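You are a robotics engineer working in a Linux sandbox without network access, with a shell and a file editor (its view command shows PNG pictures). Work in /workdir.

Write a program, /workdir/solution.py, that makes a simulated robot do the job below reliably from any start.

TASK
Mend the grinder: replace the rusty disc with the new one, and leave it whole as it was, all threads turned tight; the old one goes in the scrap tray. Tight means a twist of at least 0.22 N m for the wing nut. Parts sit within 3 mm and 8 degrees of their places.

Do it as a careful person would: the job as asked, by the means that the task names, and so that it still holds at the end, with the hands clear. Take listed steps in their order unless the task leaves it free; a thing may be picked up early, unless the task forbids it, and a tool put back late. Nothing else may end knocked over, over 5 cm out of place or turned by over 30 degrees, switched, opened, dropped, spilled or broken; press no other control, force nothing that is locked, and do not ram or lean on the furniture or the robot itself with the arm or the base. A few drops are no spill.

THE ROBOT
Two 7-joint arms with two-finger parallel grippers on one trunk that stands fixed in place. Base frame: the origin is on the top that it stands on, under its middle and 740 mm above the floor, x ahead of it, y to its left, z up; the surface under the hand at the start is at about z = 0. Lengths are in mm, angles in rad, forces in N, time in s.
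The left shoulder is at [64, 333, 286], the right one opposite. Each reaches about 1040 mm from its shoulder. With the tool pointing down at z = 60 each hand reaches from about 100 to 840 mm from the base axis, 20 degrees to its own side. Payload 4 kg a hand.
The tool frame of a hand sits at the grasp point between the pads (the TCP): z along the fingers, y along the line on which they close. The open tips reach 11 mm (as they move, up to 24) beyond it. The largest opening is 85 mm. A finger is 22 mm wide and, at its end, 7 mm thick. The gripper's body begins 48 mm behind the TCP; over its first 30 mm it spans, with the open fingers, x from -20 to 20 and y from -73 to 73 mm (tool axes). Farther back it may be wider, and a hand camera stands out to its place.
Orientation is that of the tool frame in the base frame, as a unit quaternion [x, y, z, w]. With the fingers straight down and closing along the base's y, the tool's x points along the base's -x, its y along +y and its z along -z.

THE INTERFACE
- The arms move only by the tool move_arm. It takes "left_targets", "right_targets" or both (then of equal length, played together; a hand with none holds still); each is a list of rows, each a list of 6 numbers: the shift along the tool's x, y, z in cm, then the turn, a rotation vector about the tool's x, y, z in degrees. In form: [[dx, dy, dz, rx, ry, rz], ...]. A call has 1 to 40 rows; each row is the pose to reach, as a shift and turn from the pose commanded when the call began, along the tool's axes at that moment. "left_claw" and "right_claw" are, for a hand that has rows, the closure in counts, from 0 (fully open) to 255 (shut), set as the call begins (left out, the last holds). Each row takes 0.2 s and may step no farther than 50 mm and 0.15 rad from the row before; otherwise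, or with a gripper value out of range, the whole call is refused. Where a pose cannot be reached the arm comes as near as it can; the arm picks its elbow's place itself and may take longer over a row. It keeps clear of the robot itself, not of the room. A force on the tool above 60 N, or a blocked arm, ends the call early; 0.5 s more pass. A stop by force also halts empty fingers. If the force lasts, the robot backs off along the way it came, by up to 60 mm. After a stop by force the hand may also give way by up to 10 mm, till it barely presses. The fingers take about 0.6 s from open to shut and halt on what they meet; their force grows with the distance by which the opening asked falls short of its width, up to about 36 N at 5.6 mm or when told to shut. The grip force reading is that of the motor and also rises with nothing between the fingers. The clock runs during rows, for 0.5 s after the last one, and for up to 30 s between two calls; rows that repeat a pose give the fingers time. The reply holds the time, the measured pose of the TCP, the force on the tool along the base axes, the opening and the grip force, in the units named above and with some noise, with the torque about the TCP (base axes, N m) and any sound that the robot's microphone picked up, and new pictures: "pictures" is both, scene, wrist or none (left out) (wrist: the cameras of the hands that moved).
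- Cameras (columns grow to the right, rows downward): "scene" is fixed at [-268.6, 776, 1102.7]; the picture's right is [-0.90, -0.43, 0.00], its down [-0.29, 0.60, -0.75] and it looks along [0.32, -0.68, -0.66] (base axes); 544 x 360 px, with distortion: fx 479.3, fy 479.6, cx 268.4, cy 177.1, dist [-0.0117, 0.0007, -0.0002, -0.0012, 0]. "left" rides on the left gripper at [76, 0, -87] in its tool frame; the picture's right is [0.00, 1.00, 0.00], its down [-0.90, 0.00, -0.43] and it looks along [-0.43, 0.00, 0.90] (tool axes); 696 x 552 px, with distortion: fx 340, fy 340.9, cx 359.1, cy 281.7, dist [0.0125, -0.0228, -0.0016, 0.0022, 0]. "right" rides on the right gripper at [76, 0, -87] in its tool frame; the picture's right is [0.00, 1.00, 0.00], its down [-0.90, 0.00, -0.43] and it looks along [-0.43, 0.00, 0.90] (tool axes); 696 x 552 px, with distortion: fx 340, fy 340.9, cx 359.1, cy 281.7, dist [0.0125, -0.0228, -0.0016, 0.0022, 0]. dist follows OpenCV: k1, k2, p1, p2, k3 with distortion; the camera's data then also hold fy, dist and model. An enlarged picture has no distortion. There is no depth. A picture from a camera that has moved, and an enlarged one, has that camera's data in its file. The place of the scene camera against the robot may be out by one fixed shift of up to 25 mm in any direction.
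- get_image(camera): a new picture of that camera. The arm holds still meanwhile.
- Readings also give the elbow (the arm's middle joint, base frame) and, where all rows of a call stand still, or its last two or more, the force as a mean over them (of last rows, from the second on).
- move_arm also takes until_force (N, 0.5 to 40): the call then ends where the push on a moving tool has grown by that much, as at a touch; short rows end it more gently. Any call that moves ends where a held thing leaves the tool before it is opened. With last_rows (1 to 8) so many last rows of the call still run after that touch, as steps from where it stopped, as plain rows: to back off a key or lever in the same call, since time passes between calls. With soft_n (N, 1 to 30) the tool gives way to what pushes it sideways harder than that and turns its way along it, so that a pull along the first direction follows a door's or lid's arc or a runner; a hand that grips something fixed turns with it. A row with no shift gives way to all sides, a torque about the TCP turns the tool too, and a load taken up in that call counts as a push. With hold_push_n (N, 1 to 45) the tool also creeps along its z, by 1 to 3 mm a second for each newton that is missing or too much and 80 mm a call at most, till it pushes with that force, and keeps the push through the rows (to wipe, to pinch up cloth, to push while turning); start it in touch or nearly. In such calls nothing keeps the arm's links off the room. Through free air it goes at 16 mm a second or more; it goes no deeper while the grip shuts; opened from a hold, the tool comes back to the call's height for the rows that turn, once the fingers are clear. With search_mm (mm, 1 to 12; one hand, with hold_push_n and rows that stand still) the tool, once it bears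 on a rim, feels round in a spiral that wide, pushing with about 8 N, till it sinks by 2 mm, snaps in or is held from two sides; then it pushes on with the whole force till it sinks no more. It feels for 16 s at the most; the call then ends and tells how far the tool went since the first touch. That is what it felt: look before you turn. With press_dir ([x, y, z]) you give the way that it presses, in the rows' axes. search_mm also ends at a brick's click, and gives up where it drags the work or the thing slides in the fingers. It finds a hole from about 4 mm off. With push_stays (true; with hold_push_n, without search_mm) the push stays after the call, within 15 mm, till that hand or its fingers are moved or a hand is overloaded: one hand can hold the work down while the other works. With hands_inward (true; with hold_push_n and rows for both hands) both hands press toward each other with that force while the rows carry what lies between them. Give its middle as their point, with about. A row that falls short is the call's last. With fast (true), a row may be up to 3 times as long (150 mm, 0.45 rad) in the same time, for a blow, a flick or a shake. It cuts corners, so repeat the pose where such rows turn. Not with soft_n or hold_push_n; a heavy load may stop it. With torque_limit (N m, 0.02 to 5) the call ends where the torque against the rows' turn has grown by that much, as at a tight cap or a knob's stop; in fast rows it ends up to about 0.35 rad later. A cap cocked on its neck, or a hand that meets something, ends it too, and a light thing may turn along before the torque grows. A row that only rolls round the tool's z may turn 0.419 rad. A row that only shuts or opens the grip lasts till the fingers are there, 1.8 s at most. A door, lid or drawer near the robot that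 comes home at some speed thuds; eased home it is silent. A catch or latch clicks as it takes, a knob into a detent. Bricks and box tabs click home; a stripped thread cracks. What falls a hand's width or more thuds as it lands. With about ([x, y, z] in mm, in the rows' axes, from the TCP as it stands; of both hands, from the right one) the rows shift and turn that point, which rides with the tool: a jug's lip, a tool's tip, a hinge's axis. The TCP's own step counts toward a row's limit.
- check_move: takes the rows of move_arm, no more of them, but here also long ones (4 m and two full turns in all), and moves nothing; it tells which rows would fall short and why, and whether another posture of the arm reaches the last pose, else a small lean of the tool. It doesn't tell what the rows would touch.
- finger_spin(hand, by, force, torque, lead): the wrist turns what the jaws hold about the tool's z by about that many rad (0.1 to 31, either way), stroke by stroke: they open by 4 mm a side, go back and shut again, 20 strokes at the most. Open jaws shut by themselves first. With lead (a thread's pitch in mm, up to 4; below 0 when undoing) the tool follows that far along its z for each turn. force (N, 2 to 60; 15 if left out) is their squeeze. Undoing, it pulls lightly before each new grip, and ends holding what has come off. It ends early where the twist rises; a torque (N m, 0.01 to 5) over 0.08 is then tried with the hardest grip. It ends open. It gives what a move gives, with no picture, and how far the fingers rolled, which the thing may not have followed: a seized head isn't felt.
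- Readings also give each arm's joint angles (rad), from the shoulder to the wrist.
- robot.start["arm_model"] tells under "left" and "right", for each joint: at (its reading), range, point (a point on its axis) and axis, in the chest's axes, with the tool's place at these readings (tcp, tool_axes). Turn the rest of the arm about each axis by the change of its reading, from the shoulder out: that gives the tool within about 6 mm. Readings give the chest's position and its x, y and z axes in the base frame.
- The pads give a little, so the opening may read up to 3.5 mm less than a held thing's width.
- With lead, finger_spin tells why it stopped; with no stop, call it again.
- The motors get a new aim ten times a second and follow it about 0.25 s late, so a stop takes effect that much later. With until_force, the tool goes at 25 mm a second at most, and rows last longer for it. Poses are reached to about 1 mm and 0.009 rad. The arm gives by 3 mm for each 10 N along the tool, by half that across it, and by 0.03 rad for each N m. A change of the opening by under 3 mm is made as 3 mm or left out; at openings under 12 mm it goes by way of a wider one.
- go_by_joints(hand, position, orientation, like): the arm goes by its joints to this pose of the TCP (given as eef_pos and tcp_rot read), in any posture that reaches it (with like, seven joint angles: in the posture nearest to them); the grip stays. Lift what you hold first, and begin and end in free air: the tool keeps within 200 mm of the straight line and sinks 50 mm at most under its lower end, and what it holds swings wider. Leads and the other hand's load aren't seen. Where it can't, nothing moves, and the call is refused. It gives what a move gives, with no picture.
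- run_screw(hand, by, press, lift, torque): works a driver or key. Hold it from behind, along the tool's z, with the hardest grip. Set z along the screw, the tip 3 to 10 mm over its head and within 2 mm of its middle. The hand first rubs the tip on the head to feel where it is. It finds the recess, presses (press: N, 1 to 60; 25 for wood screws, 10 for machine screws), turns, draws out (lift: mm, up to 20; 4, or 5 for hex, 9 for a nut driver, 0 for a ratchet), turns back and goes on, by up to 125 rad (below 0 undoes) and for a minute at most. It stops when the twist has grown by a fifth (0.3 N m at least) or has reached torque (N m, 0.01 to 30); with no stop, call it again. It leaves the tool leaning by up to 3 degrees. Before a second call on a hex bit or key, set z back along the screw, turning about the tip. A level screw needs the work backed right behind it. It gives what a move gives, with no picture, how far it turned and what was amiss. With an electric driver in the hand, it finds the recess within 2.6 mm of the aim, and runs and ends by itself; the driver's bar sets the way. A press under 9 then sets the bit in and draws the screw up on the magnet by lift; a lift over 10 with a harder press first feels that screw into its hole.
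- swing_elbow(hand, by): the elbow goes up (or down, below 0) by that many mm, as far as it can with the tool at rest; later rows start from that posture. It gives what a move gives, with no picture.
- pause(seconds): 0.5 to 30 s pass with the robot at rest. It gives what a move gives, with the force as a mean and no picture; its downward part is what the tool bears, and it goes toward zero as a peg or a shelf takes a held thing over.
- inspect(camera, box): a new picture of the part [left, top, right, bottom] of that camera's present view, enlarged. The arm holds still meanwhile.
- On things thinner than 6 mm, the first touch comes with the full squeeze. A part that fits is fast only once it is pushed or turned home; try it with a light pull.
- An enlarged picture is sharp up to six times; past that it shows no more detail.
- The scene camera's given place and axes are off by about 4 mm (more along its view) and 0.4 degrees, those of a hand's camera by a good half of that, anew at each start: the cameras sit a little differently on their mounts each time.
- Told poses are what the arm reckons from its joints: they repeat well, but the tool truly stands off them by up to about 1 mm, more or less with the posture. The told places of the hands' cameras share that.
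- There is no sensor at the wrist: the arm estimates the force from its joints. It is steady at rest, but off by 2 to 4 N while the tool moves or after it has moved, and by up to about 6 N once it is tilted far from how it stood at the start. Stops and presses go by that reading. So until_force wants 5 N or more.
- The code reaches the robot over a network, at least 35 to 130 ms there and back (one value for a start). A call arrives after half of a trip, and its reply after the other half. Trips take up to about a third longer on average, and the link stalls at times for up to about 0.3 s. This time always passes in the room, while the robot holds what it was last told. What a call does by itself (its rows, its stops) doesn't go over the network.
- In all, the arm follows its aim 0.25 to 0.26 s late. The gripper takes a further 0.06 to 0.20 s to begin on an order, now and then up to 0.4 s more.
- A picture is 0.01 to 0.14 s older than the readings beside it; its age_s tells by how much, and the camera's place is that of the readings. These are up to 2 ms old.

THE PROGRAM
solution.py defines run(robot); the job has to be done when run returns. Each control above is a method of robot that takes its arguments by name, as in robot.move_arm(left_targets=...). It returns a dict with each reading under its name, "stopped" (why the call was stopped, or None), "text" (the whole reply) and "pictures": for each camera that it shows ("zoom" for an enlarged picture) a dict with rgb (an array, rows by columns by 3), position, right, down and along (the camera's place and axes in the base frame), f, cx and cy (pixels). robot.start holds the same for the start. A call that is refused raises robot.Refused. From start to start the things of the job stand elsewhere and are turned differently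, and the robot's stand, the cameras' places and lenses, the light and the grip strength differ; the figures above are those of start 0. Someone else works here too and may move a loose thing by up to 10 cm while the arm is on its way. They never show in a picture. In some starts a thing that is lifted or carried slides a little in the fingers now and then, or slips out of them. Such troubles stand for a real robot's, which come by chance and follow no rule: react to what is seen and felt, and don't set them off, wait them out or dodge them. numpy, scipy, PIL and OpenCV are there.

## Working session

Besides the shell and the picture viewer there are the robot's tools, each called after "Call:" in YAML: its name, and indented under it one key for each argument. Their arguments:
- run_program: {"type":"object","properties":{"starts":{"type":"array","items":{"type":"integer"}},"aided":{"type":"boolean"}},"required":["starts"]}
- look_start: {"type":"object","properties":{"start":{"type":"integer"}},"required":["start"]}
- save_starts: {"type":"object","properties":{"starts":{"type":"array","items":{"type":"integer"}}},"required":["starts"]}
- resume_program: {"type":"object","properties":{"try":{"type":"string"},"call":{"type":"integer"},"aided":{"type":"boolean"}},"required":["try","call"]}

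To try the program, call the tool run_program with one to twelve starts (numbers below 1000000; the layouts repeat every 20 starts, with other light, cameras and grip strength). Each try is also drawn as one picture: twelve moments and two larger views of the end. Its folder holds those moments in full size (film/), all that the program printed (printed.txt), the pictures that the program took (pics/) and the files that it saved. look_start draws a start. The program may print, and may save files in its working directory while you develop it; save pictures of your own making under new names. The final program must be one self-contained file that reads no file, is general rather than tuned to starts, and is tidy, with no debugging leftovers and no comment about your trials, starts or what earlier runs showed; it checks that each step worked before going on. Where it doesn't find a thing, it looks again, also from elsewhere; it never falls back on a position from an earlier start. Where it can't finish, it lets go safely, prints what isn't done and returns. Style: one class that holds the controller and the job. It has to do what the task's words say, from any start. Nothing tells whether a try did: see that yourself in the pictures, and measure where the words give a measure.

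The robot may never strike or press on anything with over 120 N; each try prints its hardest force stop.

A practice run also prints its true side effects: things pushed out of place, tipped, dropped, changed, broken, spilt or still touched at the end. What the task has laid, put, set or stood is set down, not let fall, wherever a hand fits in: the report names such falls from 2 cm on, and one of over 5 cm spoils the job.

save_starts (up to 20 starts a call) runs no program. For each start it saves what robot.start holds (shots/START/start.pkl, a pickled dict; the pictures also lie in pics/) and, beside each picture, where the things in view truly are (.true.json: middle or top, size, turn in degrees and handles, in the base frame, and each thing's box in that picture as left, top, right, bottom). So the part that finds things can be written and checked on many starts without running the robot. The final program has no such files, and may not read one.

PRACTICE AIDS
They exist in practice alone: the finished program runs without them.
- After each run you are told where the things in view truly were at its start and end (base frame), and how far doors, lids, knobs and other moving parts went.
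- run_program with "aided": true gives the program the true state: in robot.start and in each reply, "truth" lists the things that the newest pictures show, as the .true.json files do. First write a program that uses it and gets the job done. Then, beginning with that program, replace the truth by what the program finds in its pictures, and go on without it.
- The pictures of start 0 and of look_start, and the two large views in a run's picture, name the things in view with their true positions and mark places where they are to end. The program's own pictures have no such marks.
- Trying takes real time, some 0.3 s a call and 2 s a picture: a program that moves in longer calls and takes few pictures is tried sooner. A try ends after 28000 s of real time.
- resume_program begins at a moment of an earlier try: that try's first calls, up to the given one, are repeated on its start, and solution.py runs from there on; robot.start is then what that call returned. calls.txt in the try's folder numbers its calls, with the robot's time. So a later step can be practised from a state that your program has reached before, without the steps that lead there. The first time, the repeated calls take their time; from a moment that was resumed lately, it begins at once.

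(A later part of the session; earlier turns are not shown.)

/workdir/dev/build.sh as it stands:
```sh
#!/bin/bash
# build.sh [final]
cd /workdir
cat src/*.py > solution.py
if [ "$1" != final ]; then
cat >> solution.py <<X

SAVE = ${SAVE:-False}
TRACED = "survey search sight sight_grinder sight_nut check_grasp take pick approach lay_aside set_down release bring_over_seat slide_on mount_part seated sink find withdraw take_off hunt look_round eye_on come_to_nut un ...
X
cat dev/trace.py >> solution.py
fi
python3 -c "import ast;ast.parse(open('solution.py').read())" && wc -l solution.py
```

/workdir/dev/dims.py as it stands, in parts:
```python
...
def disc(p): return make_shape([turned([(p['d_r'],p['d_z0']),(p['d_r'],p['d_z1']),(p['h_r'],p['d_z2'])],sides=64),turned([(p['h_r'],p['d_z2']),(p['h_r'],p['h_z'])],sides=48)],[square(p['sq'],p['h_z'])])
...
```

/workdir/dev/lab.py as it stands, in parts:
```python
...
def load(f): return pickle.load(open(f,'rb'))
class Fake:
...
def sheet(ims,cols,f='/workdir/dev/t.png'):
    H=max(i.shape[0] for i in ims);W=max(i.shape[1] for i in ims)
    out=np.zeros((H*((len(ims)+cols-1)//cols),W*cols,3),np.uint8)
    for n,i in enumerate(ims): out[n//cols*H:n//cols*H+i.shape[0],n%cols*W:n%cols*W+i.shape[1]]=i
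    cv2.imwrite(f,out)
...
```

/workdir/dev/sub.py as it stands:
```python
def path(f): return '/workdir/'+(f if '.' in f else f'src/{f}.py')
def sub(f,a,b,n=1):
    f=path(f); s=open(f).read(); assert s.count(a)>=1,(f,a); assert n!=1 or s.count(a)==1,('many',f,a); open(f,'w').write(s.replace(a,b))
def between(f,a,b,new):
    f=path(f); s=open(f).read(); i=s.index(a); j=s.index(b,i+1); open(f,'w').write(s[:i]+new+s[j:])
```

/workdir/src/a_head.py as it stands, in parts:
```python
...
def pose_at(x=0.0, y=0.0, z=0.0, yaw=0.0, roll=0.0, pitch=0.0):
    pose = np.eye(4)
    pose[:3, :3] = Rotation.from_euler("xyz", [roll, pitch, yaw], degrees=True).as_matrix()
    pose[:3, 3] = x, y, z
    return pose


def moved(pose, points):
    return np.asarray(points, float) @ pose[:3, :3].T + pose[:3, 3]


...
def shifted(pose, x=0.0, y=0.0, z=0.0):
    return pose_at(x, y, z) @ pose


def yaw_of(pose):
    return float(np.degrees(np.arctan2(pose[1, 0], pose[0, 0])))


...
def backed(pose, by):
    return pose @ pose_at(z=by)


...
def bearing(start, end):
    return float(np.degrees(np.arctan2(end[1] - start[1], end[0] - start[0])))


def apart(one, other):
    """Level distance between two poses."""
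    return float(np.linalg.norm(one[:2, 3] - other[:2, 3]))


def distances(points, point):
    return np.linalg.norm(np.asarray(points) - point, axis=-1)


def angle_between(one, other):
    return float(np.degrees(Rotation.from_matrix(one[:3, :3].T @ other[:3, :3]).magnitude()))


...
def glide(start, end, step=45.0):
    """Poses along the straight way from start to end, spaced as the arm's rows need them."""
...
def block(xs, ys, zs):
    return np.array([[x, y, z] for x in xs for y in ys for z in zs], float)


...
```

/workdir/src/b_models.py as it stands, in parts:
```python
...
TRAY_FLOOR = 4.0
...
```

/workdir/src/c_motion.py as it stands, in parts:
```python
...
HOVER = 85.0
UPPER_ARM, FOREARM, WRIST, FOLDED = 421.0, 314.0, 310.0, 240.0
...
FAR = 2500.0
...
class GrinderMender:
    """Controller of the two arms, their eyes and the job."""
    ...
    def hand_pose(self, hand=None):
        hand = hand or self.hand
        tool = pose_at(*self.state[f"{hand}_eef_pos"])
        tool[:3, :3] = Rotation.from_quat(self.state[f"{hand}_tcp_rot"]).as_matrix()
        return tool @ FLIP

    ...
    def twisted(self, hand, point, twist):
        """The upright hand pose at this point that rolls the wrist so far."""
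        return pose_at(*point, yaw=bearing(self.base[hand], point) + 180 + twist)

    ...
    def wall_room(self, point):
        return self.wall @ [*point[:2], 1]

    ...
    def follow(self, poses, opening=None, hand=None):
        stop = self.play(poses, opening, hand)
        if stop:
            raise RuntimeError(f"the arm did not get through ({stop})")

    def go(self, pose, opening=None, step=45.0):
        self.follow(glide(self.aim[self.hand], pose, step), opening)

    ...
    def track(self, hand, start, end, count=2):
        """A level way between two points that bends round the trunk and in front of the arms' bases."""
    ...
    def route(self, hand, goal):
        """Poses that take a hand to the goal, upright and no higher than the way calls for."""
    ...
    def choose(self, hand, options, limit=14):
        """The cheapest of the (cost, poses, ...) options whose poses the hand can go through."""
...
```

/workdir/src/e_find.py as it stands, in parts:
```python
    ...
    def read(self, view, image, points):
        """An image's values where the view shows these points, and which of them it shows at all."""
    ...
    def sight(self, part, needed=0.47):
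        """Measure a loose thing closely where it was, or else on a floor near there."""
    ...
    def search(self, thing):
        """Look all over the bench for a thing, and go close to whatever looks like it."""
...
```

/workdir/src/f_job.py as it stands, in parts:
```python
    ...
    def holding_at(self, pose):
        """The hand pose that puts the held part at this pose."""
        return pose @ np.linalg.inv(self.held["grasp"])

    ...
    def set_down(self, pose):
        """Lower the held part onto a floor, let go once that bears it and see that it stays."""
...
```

View /workdir/runs/026_start91/film.png

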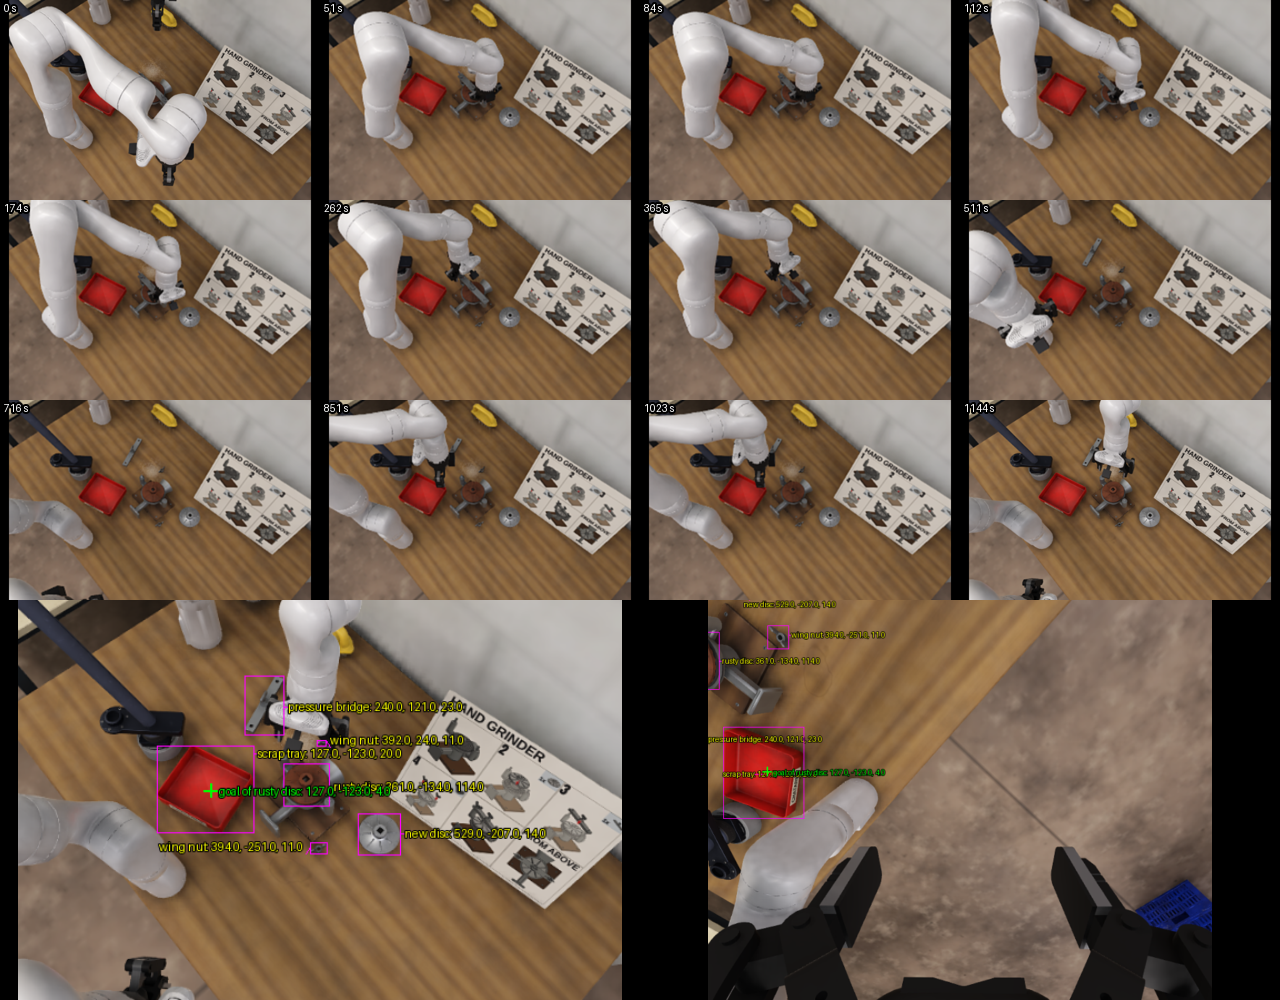

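```bash
cd /workdir && sed -n 280,345p runs/026_start91/log.txt | cut -c1-250; python3 -c "
import json;print(open('runs/026_start91/calls.txt').read().split('\n')[233][:300])"
```

```text
   #222 t505.3 r 1 {'right_claw': 90} (240.3 120.8 134.5 | r0.1 p-0.2 y-111.8) F[-1.5, -0.2, 0.2] Tz0.07 o55.2 j7 -0.41 el[253, -145, 611] 
sight t505.3 #222 bridge
      #223 support 0.93 at (240.6 120.1 -0.8 | r-0.0 p0.0 y68.2)
      truth new disc [529.0, -207.0, 14.0] y141.0 t0 [0.0, 28.0]; pressure bridge [240.0, 121.0, 23.0] y68.0 t0 [0.0, 46.0]; wing nut [392.0, 24.0, 11.0] y49.0 t0 [0.0, 22.0]; wing nut [394.0, -251.0, 11.0] y29.0 t0 [0.0, 22.0]; rusty disc [361.0, -1
scrap t505.3 #223 rusty disc
take t505.3 #223 rusty disc (123.3 -121.6 -0.7 | r-0.2 p-0.3 y154.1)
pick t505.3 #223 rusty disc (123.3 -121.6 -0.7 | r-0.2 p-0.3 y154.1)
approach t505.3 #223 rusty disc (123.3 -121.6 -0.7 | r-0.2 p-0.3 y154.1)
   #226 t511.0 r 21  (188.9 -407.0 477.2 | r-0.3 p-0.2 y126.4) F[-2.2, 1.0, 0.8] Tz0.1 o55.2 j7 -0.61 el[-94, -320, 677] 
   #229 t513.5 r 9  (219.2 -609.6 476.7 | r0.2 p-0.2 y84.8) F[-0.8, 0.3, 0.7] Tz0.03 o55.2 j7 -0.56 el[75, -344, 706] 
   #231 t514.7 l 3 {'left_claw': 90} (109.1 514.2 408.3 | r-0.5 p0.3 y-19.8) F[-1.7, 0.6, -0.1] Tz-0.03 o55.2 j7 -2.22 el[-149, 354, 650] 
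   #232 t516.0 l 3 {'left_claw': 90} (173.5 530.5 330.2 | r-0.0 p0.1 y-39.2) F[-1.9, -0.5, -0.6] Tz-0.03 o55.2 j7 -2.00 el[-110, 397, 665] 
   #233 t517.2 l 3 {'left_claw': 90} (233.9 521.8 322.8 | r2.4 p-0.8 y-56.1) F[-37.2, -9.7, -3.5] Tz1.31 o54.5 j7 -1.83 el[-75, 421, 674] 
   #234 t518.2 l 3 {'left_claw': 90} (233.8 521.7 323.9 | r4.2 p2.4 y-61.6) F[5.9, -8.9, 4.3] Tz-0.03 o55.2 j7 -1.82 el[-84, 429, 668] stops so far: 1, the hardest at 77 N / stopped in row 3 (left hand): the force on the tool passed its limit at 77 N
!! approach: the arm did not get through (stopped in row 3 (left hand): the force on the tool passed its limit at 77 N (the readings are from after the stop); the commanded pose is now the measured one)
!! pick: the arm did not get through (stopped in row 3 (left hand): the force on the tool passed its limit at 77 N (the readings are from after the stop); the commanded pose is now the measured one)
!! take: the arm did not get through (stopped in row 3 (left hand): the force on the tool passed its limit at 77 N (the readings are from after the stop); the commanded pose is now the measured one)
!! scrap: the arm did not get through (stopped in row 3 (left hand): the force on the tool passed its limit at 77 N (the readings are from after the stop); the commanded pose is now the measured one)
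withdraw t518.2 #234
   #235 t519.0 l 1 {'left_claw': 47} (230.1 518.8 322.1 | r-1.4 p0.8 y-60.9) F[-4.1, -1.1, 1.1] Tz-0.09 o69.6 j7 -1.76 el[-58, 426, 678] stops so far: 1, the hardest at 77 N
scrap t519.0 #235 rusty disc
take t519.0 #235 rusty disc (123.3 -121.6 -0.7 | r-0.2 p-0.3 y154.1)
pick t519.0 #235 rusty disc (123.3 -121.6 -0.7 | r-0.2 p-0.3 y154.1)
approach t519.0 #235 rusty disc (123.3 -121.6 -0.7 | r-0.2 p-0.3 y154.1)
   #239 t521.0 l 3 {'left_claw': 90} (241.9 464.9 326.1 | r-5.3 p-2.7 y-74.6) F[-0.4, 0.4, -1.8] Tz-0.08 o55.7 j7 -1.65 el[-42, 437, 680] stops so far: 1, the hardest at 77 N
   #240 t522.2 l 3 {'left_claw': 90} (275.0 384.6 264.6 | r-4.1 p-4.6 y-95.0) F[-1.9, 1.2, 0.5] Tz0.16 o55.2 j7 -1.48 el[9, 423, 693] stops so far: 1, the hardest at 77 N
   #241 t523.3 l 3 {'left_claw': 90} (280.9 321.8 232.1 | r-2.8 p-5.4 y-108.2) F[-1.4, 1.3, -0.4] Tz-0.01 o55.2 j7 -1.37 el[39, 396, 701] stops so far: 1, the hardest at 77 N
   #242 t524.5 l 3 {'left_claw': 90} (278.6 238.8 239.2 | r-0.9 p-6.0 y-129.3) F[-1.1, 1.5, 0.4] Tz0.03 o55.7 j7 -1.23 el[55, 373, 704] stops so far: 1, the hardest at 77 N
   #243 t525.8 l 3 {'left_claw': 90} (295.7 157.7 243.4 | r1.5 p-5.9 y-149.5) F[-1.8, -0.4, -1.2] Tz-0.05 o55.7 j7 -0.92 el[74, 304, 706] stops so far: 1, the hardest at 77 N
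   #244 t526.9 l 3 {'left_claw': 90} (312.8 76.3 248.2 | r3.4 p-5.0 y-170.2) F[-0.6, 3.2, -1.3] Tz0.07 o55.7 j7 -0.60 el[87, 233, 694] stops so far: 1, the hardest at 77 N
   #245 t528.1 l 3 {'left_claw': 90} (329.8 -5.5 253.3 | r5.0 p-3.8 y169.5) F[-1.7, 0.1, -0.1] Tz-0.09 o55.7 j7 -0.32 el[106, 174, 674] stops so far: 1, the hardest at 77 N
   #246 t529.3 l 3 {'left_claw': 90} (347.0 -87.3 257.6 | r6.0 p-1.6 y149.1) F[-0.8, 1.1, -0.2] Tz-0.02 o55.2 j7 -0.09 el[134, 126, 646] stops so far: 1, the hardest at 77 N
   #247 t530.5 l 3 {'left_claw': 90} (358.9 -141.6 261.2 | r6.1 p-0.0 y135.7) F[-0.7, -0.4, -1.2] Tz-0.11 o55.7 j7 0.06 el[154, 93, 620] stops so far: 1, the hardest at 77 N
      hold (360.7 -135.1 139.2 | r0.0 p0.0 y134.9) 29.7 True
sight_grinder t530.5 #247 (360.7 -135.1 100.0 | r0.0 p0.0 y-45.1) 
      #248 support 0.85 at (359.0 -134.4 -0.2 | r-0.0 p0.0 y-45.1)
      truth new disc [529.0, -207.0, 14.0] y141.0 t0 [0.0, 28.0]; pressure bridge [240.0, 121.0, 23.0] y68.0 t0 [0.0, 46.0]; wing nut [392.0, 24.0, 11.0] y49.0 t0 [0.0, 22.0]; wing nut [394.0, -251.0, 11.0] y29.0 t0 [0.0, 22.0]; rusty disc [361.0, -1
   #249 t531.8 l 3  (352.1 -144.7 206.6 | r6.1 p-0.1 y135.8) F[-0.6, 0.1, 1.3] Tz0.09 o55.7 j7 0.08 el[155, 81, 611] stops so far: 1, the hardest at 77 N
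      #250 support 0.92 at (360.1 -135.0 100.6 | r-0.1 p-0.1 y-45.1)
   #251 t532.7 l 1  (353.7 -144.8 207.7 | r6.1 p-0.0 y135.8) F[-0.1, 1.1, 1.4] Tz0.06 o55.7 j7 0.08 el[156, 81, 611] stops so far: 1, the hardest at 77 N
   #252 t536.4 l 16 {'until_force': 10} (351.3 -147.3 177.4 | r6.1 p-0.0 y135.8) F[-2.3, 1.0, -1.1] Tz0.0 o55.2 j7 0.10 el[159, 72, 603] stops so far: 1, the hardest at 77 N
!! pick: the rusty disc is not where it should be
!! take: the rusty disc is not where it should be
!! scrap: the rusty disc is not where it should be
withdraw t536.4 #252
   #253 t537.6 l 1 {'left_claw': 47} (351.3 -147.3 177.4 | r6.1 p-0.0 y135.8) F[-2.2, 1.0, -0.9] Tz-0.02 o69.1 j7 0.10 el[159, 72, 604] stops so far: 1, the hardest at 77 N
   #254 t543.0 l 24 {'until_force': 22} (355.4 -143.3 237.5 | r6.1 p-0.0 y135.8) F[-2.5, -0.1, -0.5] Tz-0.03 o69.6 j7 0.07 el[154, 89, 617] stops so far: 1, the hardest at 77 N
find t543.0 #254 rusty disc
eye_on t543.0 #254 scrap tray (123.3 -121.6 -0.7 | r-0.2 p-0.3 y154.1)
   #256 t544.4 l 3  (360.3 -112.0 290.6 | r6.2 p-0.2 y137.5) F[0.6, 1.2, 0.2] Tz0.17 o69.1 j7 0.06 el[148, 117, 638] stops so far: 1, the hardest at 77 N
   #257 t545.5 l 3  (360.8 -29.8 283.9 | r6.3 p-0.7 y142.9) F[-1.4, 1.4, -1.2] Tz0.02 o69.1 j7 0.09 el[134, 169, 668] stops so far: 1, the hardest at 77 N
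   #258 t546.8 l 3  (361.5 51.7 273.7 | r6.0 p-1.5 y148.5) F[0.9, 0.4, 0.0] Tz-0.15 o69.6 j7 0.13 el[121, 211, 685] stops so far: 1, the hardest at 77 N
   #259 t548.0 l 3  (370.4 140.3 365.1 | r5.7 p-2.1 y154.1) F[-2.7, 0.7, -1.1] Tz-0.03 o69.1 j7 0.12 el[100, 273, 701] stops so far: 1, the hardest at 77 N
   #260 t549.2 l 3  (378.1 228.8 456.7 | r5.9 p-2.3 y159.8) F[0.1, 1.4, -1.5] Tz-0.04 o69.6 j7 0.21 el[95, 298, 704] stops so far: 1, the hardest at 77 N
   #261 t550.1 l 2  (381.0 258.4 486.7 | r5.6 p-3.0 y161.5) F[-0.1, 0.7, -0.5] Tz-0.02 o69.1 j7 0.28 el[105, 294, 703] stops so far: 1, the hardest at 77 N
   #263 t556.4 r 28 {'right_claw': 0} (123.4 -122.9 200.6 | r-0.1 p0.3 y-120.3) F[-0.4, 0.8, 0.5] Tz0.07 o85.2 j7 -0.15 el[40, -357, 705] stops so far: 1, the hardest at 77 N
sight t556.4 #263 scrap tray
      #264 support 0.68 at (126.8 -122.9 -0.6 | r-0.1 p-0.4 y154.2)
      #265 spot scrap tray 0.70 (126.7 -122.8 -0.4 | r-0.0 p-0.4 y154.2)
      #266 support 0.65 at (126.9 -122.9 -0.6 | r-0.1 p-0.3 y154.3)
      #266 support 0.65 at (126.9 -122.9 -0.6 | r-0.1 p-0.2 y154.3)
      #266 support 0.65 at (126.9 -122.9 -0.6 | r0.1 p0.2 y-25.7)
      truth new disc [529.0, -207.0, 14.0] y141.0 t0 [0.0, 28.0]; pressure bridge [240.0, 121.0, 23.0] y68.0 t0 [0.0, 46.0]; wing nut [392.0, 24.0, 11.0] y49.0 t0 [0.0, 22.0]; wing nut [394.0, -251.0, 11.0] y29.0 t0 [0.0, 22.0]; rusty disc [361.0, -1
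search t556.4 #266 rusty disc
look_round t556.4 #266 
   #268 t563.3 r 24 {'right_claw': 0} (309.6 -234.4 267.3 | r0.2 p-0.3 y63.1) F[-2.7, 2.3, 1.3] Tz0.0 o85.2 j7 -2.37 el[42, -337, 706] stops so far: 1, the hardest at 77 N
234 518.2 s move_arm
```

```bash
cd /workdir && n=$(grep -n "was blocked" runs/026_start88/log.txt | head -1 | cut -d: -f1); sed -n "$((n-22)),$((n+1))p" runs/026_start88/log.txt | cut -c1-210; echo; n=$(grep -n "does not reach the tray" runs/026_start87/log.txt | tail -1 | cut -d: -f1); sed -n "$((n-14)),$((n))p" runs/026_start87/log.txt | cut -c1-330
```

```text
   #915 check left_targets 39 left hand would fall short: row 26, 31, 32, 33, 34, 35, 36 (row 26: joint 4, 6 at its end (1 is at the shoulder); short by 48.0 mm and 0.087 rad; another posture of the arm reaches
   #916 check left_targets 36 left hand would fall short: row 27, 28, 29, 30, 31, 32, 33, 34 (row 27: joint 4 at its end (1 is at the shoulder); short by 23.0 mm and 2.409 rad; another posture of the arm reache
sweep t1847.7 #916 second wing nut
   #917 check right_targets 31 right hand would fall short: row 27, 28, 29, 30 (row 27: joint 4 at its end (1 is at the shoulder); short by 29.0 mm and 0.0 rad; another posture of the arm reaches the last pose)
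   #918 check right_targets 28 right hand would fall short: row 25, 26, 27, 28 (row 25: joint 4 at its end (1 is at the shoulder); short by 9.0 mm and 0.0 rad; another posture of the arm reaches the last pose)
   #919 check right_targets 31 right hand would fall short: row 27, 28, 29, 30, 31 (row 27: joint 4 at its end (1 is at the shoulder); short by 39.0 mm and 0.0 rad; another posture of the arm reaches the last p
   #920 check right_targets 20 right hand would fall short: row 16, 17 (row 16: joint 4 at its end (1 is at the shoulder); short by 3.0 mm and 0.471 rad; another posture of the arm reaches the last pose)
   #921 check left_targets 39 left hand would fall short: row 32, 33 (row 32: joint 4 at its end (1 is at the shoulder); short by 20.0 mm and 0.035 rad; another posture of the arm reaches the last pose)
   #922 check left_targets 27 left hand would fall short: row 17, 21, 22, 23, 24 (row 17: joint 4, 6 at its end (1 is at the shoulder); short by 33.0 mm and 0.052 rad; another posture of the arm reaches the las
   #924 t1859.2 l 3 {'left_claw': 255} (-142.6 593.9 426.1 | r-0.4 p-0.3 y-21.6) F[-0.2, -1.3, 1.0] Tz0.01 o0.0 j7 -0.47 el[59, 357, 706] 
   #925 t1861.2 l 3 {'left_claw': 255} (-115.0 629.7 373.1 | r-0.2 p-0.3 y-30.1) F[0.2, -0.7, 0.9] Tz-0.03 o0.0 j7 -0.41 el[66, 375, 704] 
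   #926 t1862.4 l 3 {'left_claw': 255} (-66.9 671.6 324.8 | r-0.4 p-0.2 y-41.0) F[0.1, -0.2, -0.4] Tz0.02 o0.0 j7 -0.34 el[79, 403, 700] 
   #927 t1863.6 l 3 {'left_claw': 255} (21.8 720.3 325.2 | r-0.5 p-0.1 y-57.9) F[0.0, -0.4, 0.4] Tz0.07 o0.0 j7 -0.29 el[101, 423, 694] 
   #928 t1864.9 l 3 {'left_claw': 255} (126.7 743.3 324.5 | r-0.4 p-0.2 y-74.0) F[-0.3, -1.4, 0.2] Tz0.03 o0.0 j7 -0.26 el[127, 435, 688] 
   #929 t1866.9 l 3 {'left_claw': 255} (240.4 738.7 324.7 | r-0.1 p-0.2 y-91.0) F[-1.7, -1.2, 0.2] Tz-0.01 o0.0 j7 -0.23 el[157, 441, 680] 
   #930 t1868.1 l 3 {'left_claw': 255} (355.6 700.9 325.0 | r-0.4 p-0.3 y-107.2) F[-0.4, 0.7, 0.2] Tz0.1 o0.0 j7 -0.23 el[193, 436, 671] 
   #931 t1869.4 l 3 {'left_claw': 255} (461.3 628.3 325.3 | r-0.0 p-0.3 y-124.1) F[-0.7, -0.3, 0.5] Tz0.09 o0.0 j7 -0.22 el[229, 421, 661] 
   #932 t1870.8 l 3 {'left_claw': 255} (508.2 580.5 299.0 | r0.2 p-0.2 y-132.1) F[-0.2, -0.4, -0.6] Tz-0.07 o0.0 j7 -0.23 el[249, 409, 653] 
   #933 t1872.0 l 3 {'left_claw': 255} (549.0 527.0 325.1 | r-0.1 p-0.1 y-140.5) F[-0.1, 0.2, 0.4] Tz-0.02 o0.0 j7 -0.23 el[266, 393, 647] 
   #934 t1873.2 l 3 {'left_claw': 255} (583.6 465.9 325.0 | r-0.1 p-0.2 y-148.8) F[0.4, 0.5, 0.9] Tz0.04 o0.0 j7 -0.23 el[284, 375, 639] 
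   #935 t1874.3 l 3 {'left_claw': 255} (609.0 401.7 270.0 | r1.1 p1.4 y-156.1) F[-8.1, 4.1, 3.5] Tz0.5 o0.0 j7 -0.23 el[295, 353, 634] 
   #936 t1875.5 l 3 {'left_claw': 255} (609.4 343.8 322.3 | r3.8 p1.0 y-158.9) F[-39.0, 18.2, -13.2] Tz2.85 o0.0 j7 -0.27 el[283, 338, 642] 
   #937 t1877.2 l 3 {'left_claw': 255} (609.2 269.4 352.9 | r5.3 p3.5 y-166.1) F[-1.5, 0.3, 1.7] Tz0.07 o0.0 j7 -0.29 el[271, 315, 650] stops so far: 1 / stopped in row 3 (left hand): the arm was blocked (hand 
!! sweep: the arm did not get through (stopped in row 3 (left hand): the arm was blocked (hand on something outside); the commanded pose is now the measured one)

   #714 t1314.2 r 3  (340.4 180.1 68.3 | r-0.4 p-0.2 y-118.7) F[1.2, -2.4, 0.8] Tz0.3 o55.2 j7 0.28 el[160, -14, 545] 
   #715 t1315.0 r 1  (339.1 181.1 70.1 | r-0.4 p-0.0 y-118.7) F[0.5, 0.7, 0.9] Tz0.14 o55.2 j7 0.28 el[159, -14, 546] 
   #716 t1315.8 r 1  (340.2 181.4 68.4 | r-0.4 p-0.0 y-118.7) F[0.1, -0.3, -0.7] Tz0.23 o55.2 j7 0.28 el[160, -14, 545] 
   #717 t1316.6 r 1  (340.1 181.4 68.6 | r-0.4 p-0.0 y-118.7) F[0.1, -0.4, -0.7] Tz0.22 o55.2 j7 0.28 el[160, -14, 545] 
      #718 support 0.90 at (340.1 181.1 -0.8 | r0.2 p0.3 y-88.5)
   #719 t1317.6 r 1  (340.3 180.7 68.7 | r-0.4 p-0.0 y-118.7) F[1.6, -0.4, 0.9] Tz0.23 o55.2 j7 0.28 el[160, -14, 545] 
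   #720 t1321.2 r 15 {'until_force': 10} (340.4 180.6 37.9 | r-0.4 p-0.2 y-118.7) F[1.8, -0.6, 1.4] Tz0.3 o55.2 j7 0.29 el[166, -5, 531] 
   #721 t1321.9 r 1  (340.5 180.7 38.4 | r-0.4 p-0.0 y-118.7) F[1.8, -0.6, 1.4] Tz0.3 o55.2 j7 0.29 el[166, -5, 531] 
   #722 t1323.1 r 1 {'right_claw': 255} (339.8 180.4 38.5 | r-0.1 p0.1 y-118.3) F[2.2, -1.2, 3.8] Tz0.16 o30.0 j7 0.29 el[164, -5, 532] 
check_grasp t1323.1 #722  
      #723 support 0.88 at (-0.8 0.1 -39.5 | r0.2 p-0.1 y29.9)
      held at True (340.2 181.1 -1.0 | r0.2 p0.0 y-88.4) grasp (-0.8 0.1 -39.5 | r0.2 p-0.1 y29.9)
draw_aside t1323.1 #723
   #724 t1326.9 r 15 {'until_force': 22} (340.0 180.0 68.1 | r-0.1 p0.1 y-118.3) F[0.9, -1.3, -3.9] Tz0.16 o30.0 j7 0.29 el[157, -13, 545] 
!! scrap: this hand does not reach the tray
```

View /workdir/runs/026_start87/film.png

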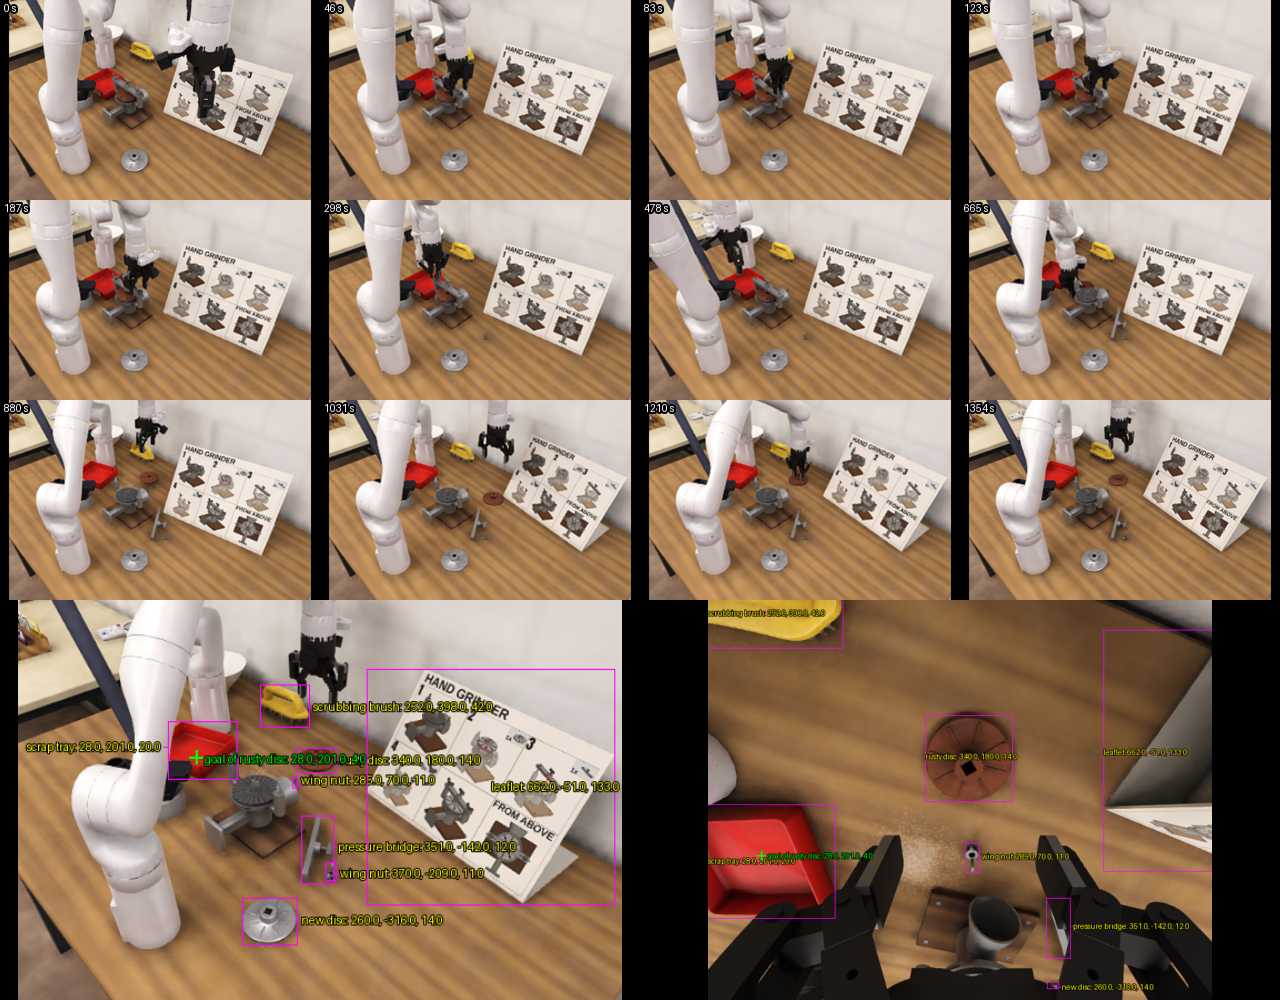

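```bash
cd /workdir && grep -E "#[0-9]+ t[0-9.]+ l " runs/026_start87/log.txt | tail -3 | cut -c1-170; n=$(grep -n "does not reach the tray" runs/026_start87/log.txt | head -1 | cut -d: -f1); sed -n "$((n-8)),$((n))p" runs/026_start87/log.txt | cut -c1-330; grep -n "check" runs/026_start87/log.txt | grep -v check_grasp | tail -5 | cut -c1-300; grep -n "scrap tray" runs/026_start87/log.txt | grep -v truth | tail -5 | cut -c1-200; sed -n 1,200p dev/trace.py | grep -n "check" 
```

```text
   #410 t843.9 l 3  (252.4 301.8 381.4 | r0.4 p-0.2 y-92.1) F[0.3, -0.5, 1.7] Tz0.08 o85.2 j7 -0.89 el[-1, 120, 646] 
   #411 t845.1 l 3  (204.0 367.9 479.7 | r0.3 p0.0 y-94.0) F[0.8, -2.1, 0.9] Tz0.01 o85.2 j7 -0.70 el[-2, 163, 667] 
   #412 t845.8 l 1  (204.2 367.9 479.5 | r0.1 p0.1 y-94.0) F[0.9, -2.5, 1.0] Tz0.08 o85.2 j7 -0.70 el[-2, 164, 667] 
draw_aside t993.2 #490
   #491 t997.0 r 15 {'until_force': 22} (463.8 -319.1 68.6 | r-0.3 p0.0 y-175.8) F[2.1, -1.2, -3.2] Tz0.02 o29.6 j7 0.51 el[289, -249, 629] 
   #492 check right_targets 29 right hand would fall short: row 28, 29 (row 28: the arm would meet the other arm; short by 45.0 mm and 0.0 rad; another posture of the arm reaches the last pose)
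   #493 check right_targets 31 right hand would fall short: row 27, 28, 29, 30, 31 (row 27: the arm would meet the robot's body; short by 6.0 mm and 0.0 rad; another posture of the arm reaches the last pose)
   #494 check right_targets 28 right hand would fall short: row 27, 28 (row 27: the arm would meet the other arm; short by 34.0 mm and 0.0 rad; another posture of the arm reaches the last pose)
   #495 check right_targets 31 right hand would fall short: row 30, 31 (row 30: the arm would meet the other arm; short by 42.0 mm and 0.0 rad; another posture of the arm reaches the last pose)
   #496 check right_targets 28 right hand would fall short: row 27, 28 (row 27: the arm would meet the other arm; short by 28.0 mm and 0.0 rad; no clear posture reaches the last pose from here; it does with the tool turned by [0.175, 0.192, 0.0] rad about the base axes)
   #497 check right_targets 30 right hand would fall short: row 29, 30 (row 29: the arm would meet the other arm; short by 30.0 mm and 0.0 rad; no clear posture reaches the last pose from here; it does with the tool turned by [0.122, 0.227, 0.0] rad about the base axes)
!! scrap: this hand does not reach the tray
682:   #539 check right_targets 24 right hand would fall short: row 21, 22, 23, 24 (row 21: the arm would meet the other arm; short by 37.0 mm and 0.122 rad; another posture of the arm reaches the last pose)
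683:   #540 check right_targets 21 right hand would fall short: row 20 (row 20: the arm would meet the other arm; short by 37.0 mm and 0.0 rad; another posture of the arm reaches the last pose)
684:   #541 check right_targets 23 right hand would fall short: row 22, 23 (row 22: the arm would meet the other arm; short by 41.0 mm and 0.0 rad; another posture of the arm reaches the last pose)
685:   #542 check right_targets 22 right hand would fall short: row 21, 22 (row 21: the arm would meet the other arm; short by 30.0 mm and 0.0 rad; no clear posture reaches the last pose from here; it does with the tool turned by [0.175, 0.192, 0.0] rad about the base axes)
686:   #543 check right_targets 23 right hand would fall short: row 22, 23 (row 22: the arm would meet the other arm; short by 30.0 mm and 0.0 rad; no clear posture reaches the last pose from here; it does with the tool turned by [0.122, 0.227, 0.0] rad about the base axes)
325:sight t589.3 #254 scrap tray
327:      #256 spot scrap tray 0.61 (27.1 199.8 -1.5 | r0.1 p-0.3 y154.0)
362:eye_on t676.8 #284 scrap tray (26.7 199.7 -2.1 | r0.0 p-0.6 y153.9)
365:sight t680.4 #287 scrap tray
367:      #289 spot scrap tray 0.57 (27.2 199.9 -1.9 | r0.4 p0.1 y154.2)
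27:            if name == "check_move":
29:                    log(f"   #{s.n} check", list(k)[0], len(list(k.values())[0]), r["text"][:260].replace("\n", " "))
84:        if name == "check_grasp":
```

```bash
cd /workdir && cat > /tmp/edit2.py <<'EOF'
import sys; sys.path.insert(0, "dev")
from sub import sub, between
between('c_motion', '    def track(self', '    def route(self', '''    def track(self, hand, start, end, count=2):
        """A level way between two points that keeps off the wall, the trunk and the back of the arm's base."""
        base, corners = self.base[hand], [start, end]
        first, last = bearing(base, start), bearing(base, end)
        if abs(last - first) > 120:
            corners.insert(1, moved(pose_at(*base, yaw=(first + last) / 2), [BERTH, 0, 0])[:2])
        points = np.vstack([np.linspace(a, b, max(count, int(np.linalg.norm(b - a) / 28) + 2))
                            for a, b in itertools.pairwise(corners)])
        for post in self.posts:
            keep = min(BERTH, *distances([start, end], post))
            points = post + (points - post) * np.maximum(1, keep / (distances(points, post) + 1e-6))[:, None]
        keep = min(150, self.wall_room(start), self.wall_room(end))
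        return points + np.outer(np.maximum(0, keep - self.wall_room(points)), self.wall[:2])

''')
sub('c_motion', '''    def wall_room(self, point):
        return self.wall @ [*point[:2], 1]
''', '''    def wall_room(self, points):
        return np.asarray(points)[..., :2] @ self.wall[:2] + self.wall[2]
''')
sub('c_motion', 'HOVER = 85.0\n', 'HOVER, BERTH = 85.0, 230.0\n')
sub('c_motion', '''            if (room(point[:2]) > room(now) + 35
                    and min(map(self.wall_room, self.track(idle, now, point[:2]))) > min(130, self.wall_room(now) - 5)):
''', '''            if room(point[:2]) > room(now) + 35 and self.wall_room(point) > 140:
''')
sub('c_motion', '''                return self.travel(pose, hand=idle)
''', '''                self.travel(pose, hand=idle)
                return self.raise_elbow(idle)
''')
sub('c_motion', '''                self.state = self.robot.swing_elbow(hand=hand, by=100)
''', '''                self.raise_elbow(hand)
''')
sub('c_motion', '''    def travel(self, goal''', '''    def raise_elbow(self, hand):
        self.state = self.robot.swing_elbow(hand=hand, by=100)

    def astray(self, hand):
        """Whether a hand in free air stands off its aim, as it may after a stop; if so, the aim is put right."""
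        pose, aim = self.hand_pose(hand), self.aim[hand]
        if angle_between(pose, aim) < 1.2 and np.linalg.norm(pose[:3, 3] - aim[:3, 3]) < 4:
            return False
        self.aim[hand] = pose
        return True

    def travel(self, goal''')
sub('c_motion', '''        hand = hand or self.hand
        poses, room = self.route''', '''        hand = hand or self.hand
        self.astray(hand)
        poses, room = self.route''')
sub('c_motion', '''{stop or 'no room for the elbow'})")
''', '''{stop or 'no room for the elbow'})")
        if self.astray(hand):
            self.follow(glide(self.aim[hand], goal), hand=hand)
''')
between('f_job', '''            before = self.tray["pose"]
            options = []''', '''                self.go(backed(self.holding_at(pose), HOVER))
                self.set_down(pose)''', '''            before, options = self.tray["pose"], []
            for aside in [np.zeros(3), *block((-24, 24), (-14, 14), (0,))]:
                place = moved(before, aside)
                for twist in range(-150, 151, 30):
                    pose = pose_at(*place[:2], TRAY_FLOOR, yaw_of(self.twisted(self.hand, place, twist) @ disc["grasp"]))
                    end = self.holding_at(pose)
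                    options.append((100.0 * aside.any(), [end @ pose_at(x=45, z=HOVER), backed(end, HOVER), end], pose))
            option = self.choose(self.hand, options, limit=40)
            if option is None:
                raise RuntimeError("this hand does not reach the tray")
            self.travel(option[1][0])
            if not self.sight(self.tray):
                self.search(self.tray)
            elif apart(before, self.tray["pose"]) < 25:
                pose = shifted(option[2], *(self.tray["pose"] - before)[:2, 3])
''')
sub('f_job', 'Set the old disc down in the middle of the tray, also', 'Set the old disc down in the tray, also')
EOF
python3 /tmp/edit2.py && python3 --version && dev/build.sh && grep -E "#[0-9]+ t[0-9.]+ [lr] " runs/026_start9[0456]/log.txt | python3 -c "
import sys,re,numpy as np
R=[]
for l in sys.stdin:
    m=re.search(r'\| r(-?[\d.]+) p(-?[\d.]+)',l)
    if m:
        t=np.hypot(float(m[1]),float(m[2]))
        if t<4: R.append(t)
print(len(R),np.percentile(R,[50,90,99]))"; grep -n "swing" runs/026_start8[78]/log.txt | head -5 | cut -c1-200
```

```text
Python 3.13.15
2190 solution.py
1982 [0.2236068  1.0198039  3.27566787]
```

```bash
cd /workdir && python3 - <<'EOF'
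import sys; sys.path.insert(0, "dev")
from sub import sub
sub('c_motion', 'folded = np.sqrt(np.maximum(0, FOLDED ** 2 - distances(track, self.base[hand]) ** 2))', 'folded = np.interp(distances(track, self.base[hand]), (FOLDED - 50, FOLDED), (400, 0))')
EOF
cat > dev/track_test.py <<'EOF'
from lab import *
m=GrinderMender(Fake(load('/workdir/shots/0/start.pkl')))
ims=[]
for wall in ([-.707,-.707,590],[-1,0,690],[-.707,-.707,520],[0,0,FAR]):
    m.wall=np.array(wall,float); im=np.full((500,500,3),255,np.uint8)
    px=lambda p:(int(250-p[1]*.3),int(380-p[0]*.4))
    for p in m.posts: cv2.circle(im,px(p),15,(0,0,0),1)
    for x in range(-300,900,6):
        for y in range(-800,800,6):
            if abs(m.wall_room([x,y]))<4: cv2.circle(im,px((x,y)),1,(0,0,255))
    for a,r in ((135,320),(105,150),(75,230),(0,150)):
        s=moved(pose_at(*m.base['left'],0,a),[r,0,0])[:2]
        if m.wall_room(s)<140: continue
        for e in ((360,-134),(130,130),(100,-150),(500,100)):
            t=m.track('left',s,np.array(e,float))
            print(a,r,e,len(t),round(np.linalg.norm(np.diff(t,axis=0),axis=1).max()),round(m.wall_room(t).min()),round(distances(t,m.base['left']).min()),end=' | ')
            for q in t: cv2.circle(im,px(q),1,(200,0,0),-1)
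        print()
    ims.append(im)
sheet(ims,4)
EOF
cd dev && python3 track_test.py
```

```text
135 320 (360, -134) 40 32 150 164 | 135 320 (130, 130) 31 41 150 164 | 135 320 (100, -150) 41 37 150 165 | 135 320 (500, 100) 35 28 150 165 | 
105 150 (360, -134) 33 28 150 150 | 105 150 (130, 130) 23 31 150 150 | 105 150 (100, -150) 33 34 150 150 | 105 150 (500, 100) 27 28 150 150 | 
0 150 (360, -134) 19 27 208 150 | 0 150 (130, 130) 9 29 208 150 | 0 150 (100, -150) 19 37 208 150 | 0 150 (500, 100) 15 26 166 150 | 
135 320 (360, -134) 40 36 330 230 | 135 320 (130, 130) 31 41 418 212 | 135 320 (100, -150) 41 40 400 230 | 135 320 (500, 100) 35 30 190 230 | 
105 150 (360, -134) 33 28 330 150 | 105 150 (130, 130) 23 31 410 150 | 105 150 (100, -150) 33 34 404 150 | 105 150 (500, 100) 27 28 190 150 | 
75 230 (360, -134) 30 33 330 230 | 75 230 (130, 130) 22 31 400 212 | 75 230 (100, -150) 31 35 400 230 | 75 230 (500, 100) 23 33 190 230 | 
0 150 (360, -134) 19 27 330 150 | 0 150 (130, 130) 9 29 480 150 | 0 150 (100, -150) 19 37 480 150 | 0 150 (500, 100) 15 26 190 150 | 
135 320 (360, -134) 40 31 150 94 | 135 320 (130, 130) 31 40 150 95 | 135 320 (100, -150) 41 37 150 95 | 135 320 (500, 100) 35 28 96 149 | 
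105 150 (360, -134) 33 27 150 94 | 105 150 (130, 130) 23 29 150 95 | 105 150 (100, -150) 33 34 150 95 | 105 150 (500, 100) 27 28 96 149 | 
135 320 (360, -134) 40 36 2500 230 | 135 320 (130, 130) 31 41 2500 212 | 135 320 (100, -150) 41 40 2500 230 | 135 320 (500, 100) 35 30 2500 230 | 
105 150 (360, -134) 33 28 2500 150 | 105 150 (130, 130) 23 31 2500 150 | 105 150 (100, -150) 33 34 2500 150 | 105 150 (500, 100) 27 28 2500 150 | 
75 230 (360, -134) 30 33 2500 230 | 75 230 (130, 130) 22 31 2500 212 | 75 230 (100, -150) 31 35 2500 230 | 75 230 (500, 100) 23 33 2500 230 | 
0 150 (360, -134) 19 27 2500 150 | 0 150 (130, 130) 9 29 2500 150 | 0 150 (100, -150) 19 37 2500 150 | 0 150 (500, 100) 15 26 2500 150 | 
```

View /workdir/dev/t.png

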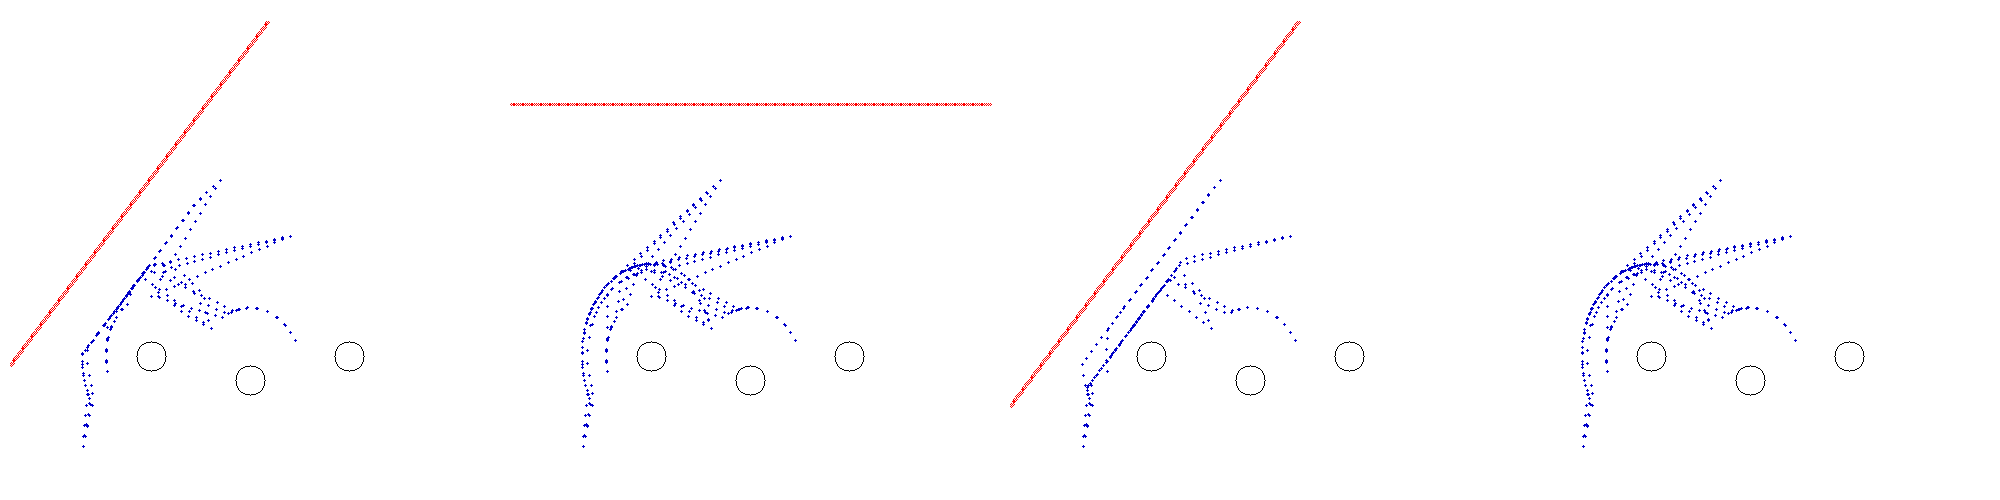

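```bash
cd /workdir && python3 - <<'EOF'
import sys; sys.path.insert(0, "dev")
from sub import sub
sub('c_motion', '''        keep = min(150, self.wall_room(start), self.wall_room(end))
        return points + np.outer(np.maximum(0, keep - self.wall_room(points)), self.wall[:2])
''', '''        keep = np.min([self.wall_room(point) + 0.5 * distances(points, point) for point in (start, end)], axis=0)
        return points + np.outer(np.maximum(0, np.minimum(keep, 150) - self.wall_room(points)), self.wall[:2])
''')
EOF
(cd dev && python3 track_test.py | sed -n 8,9p) && dev/build.sh && cat dev/inject.py >> solution.py
```

```text
135 320 (360, -134) 40 31 150 94 | 135 320 (130, 130) 31 40 150 95 | 135 320 (100, -150) 41 37 150 95 | 135 320 (500, 100) 35 30 96 95 | 
105 150 (360, -134) 33 27 150 94 | 105 150 (130, 130) 23 29 150 95 | 105 150 (100, -150) 33 34 150 95 | 105 150 (500, 100) 27 30 96 95 | 
2190 solution.py
```

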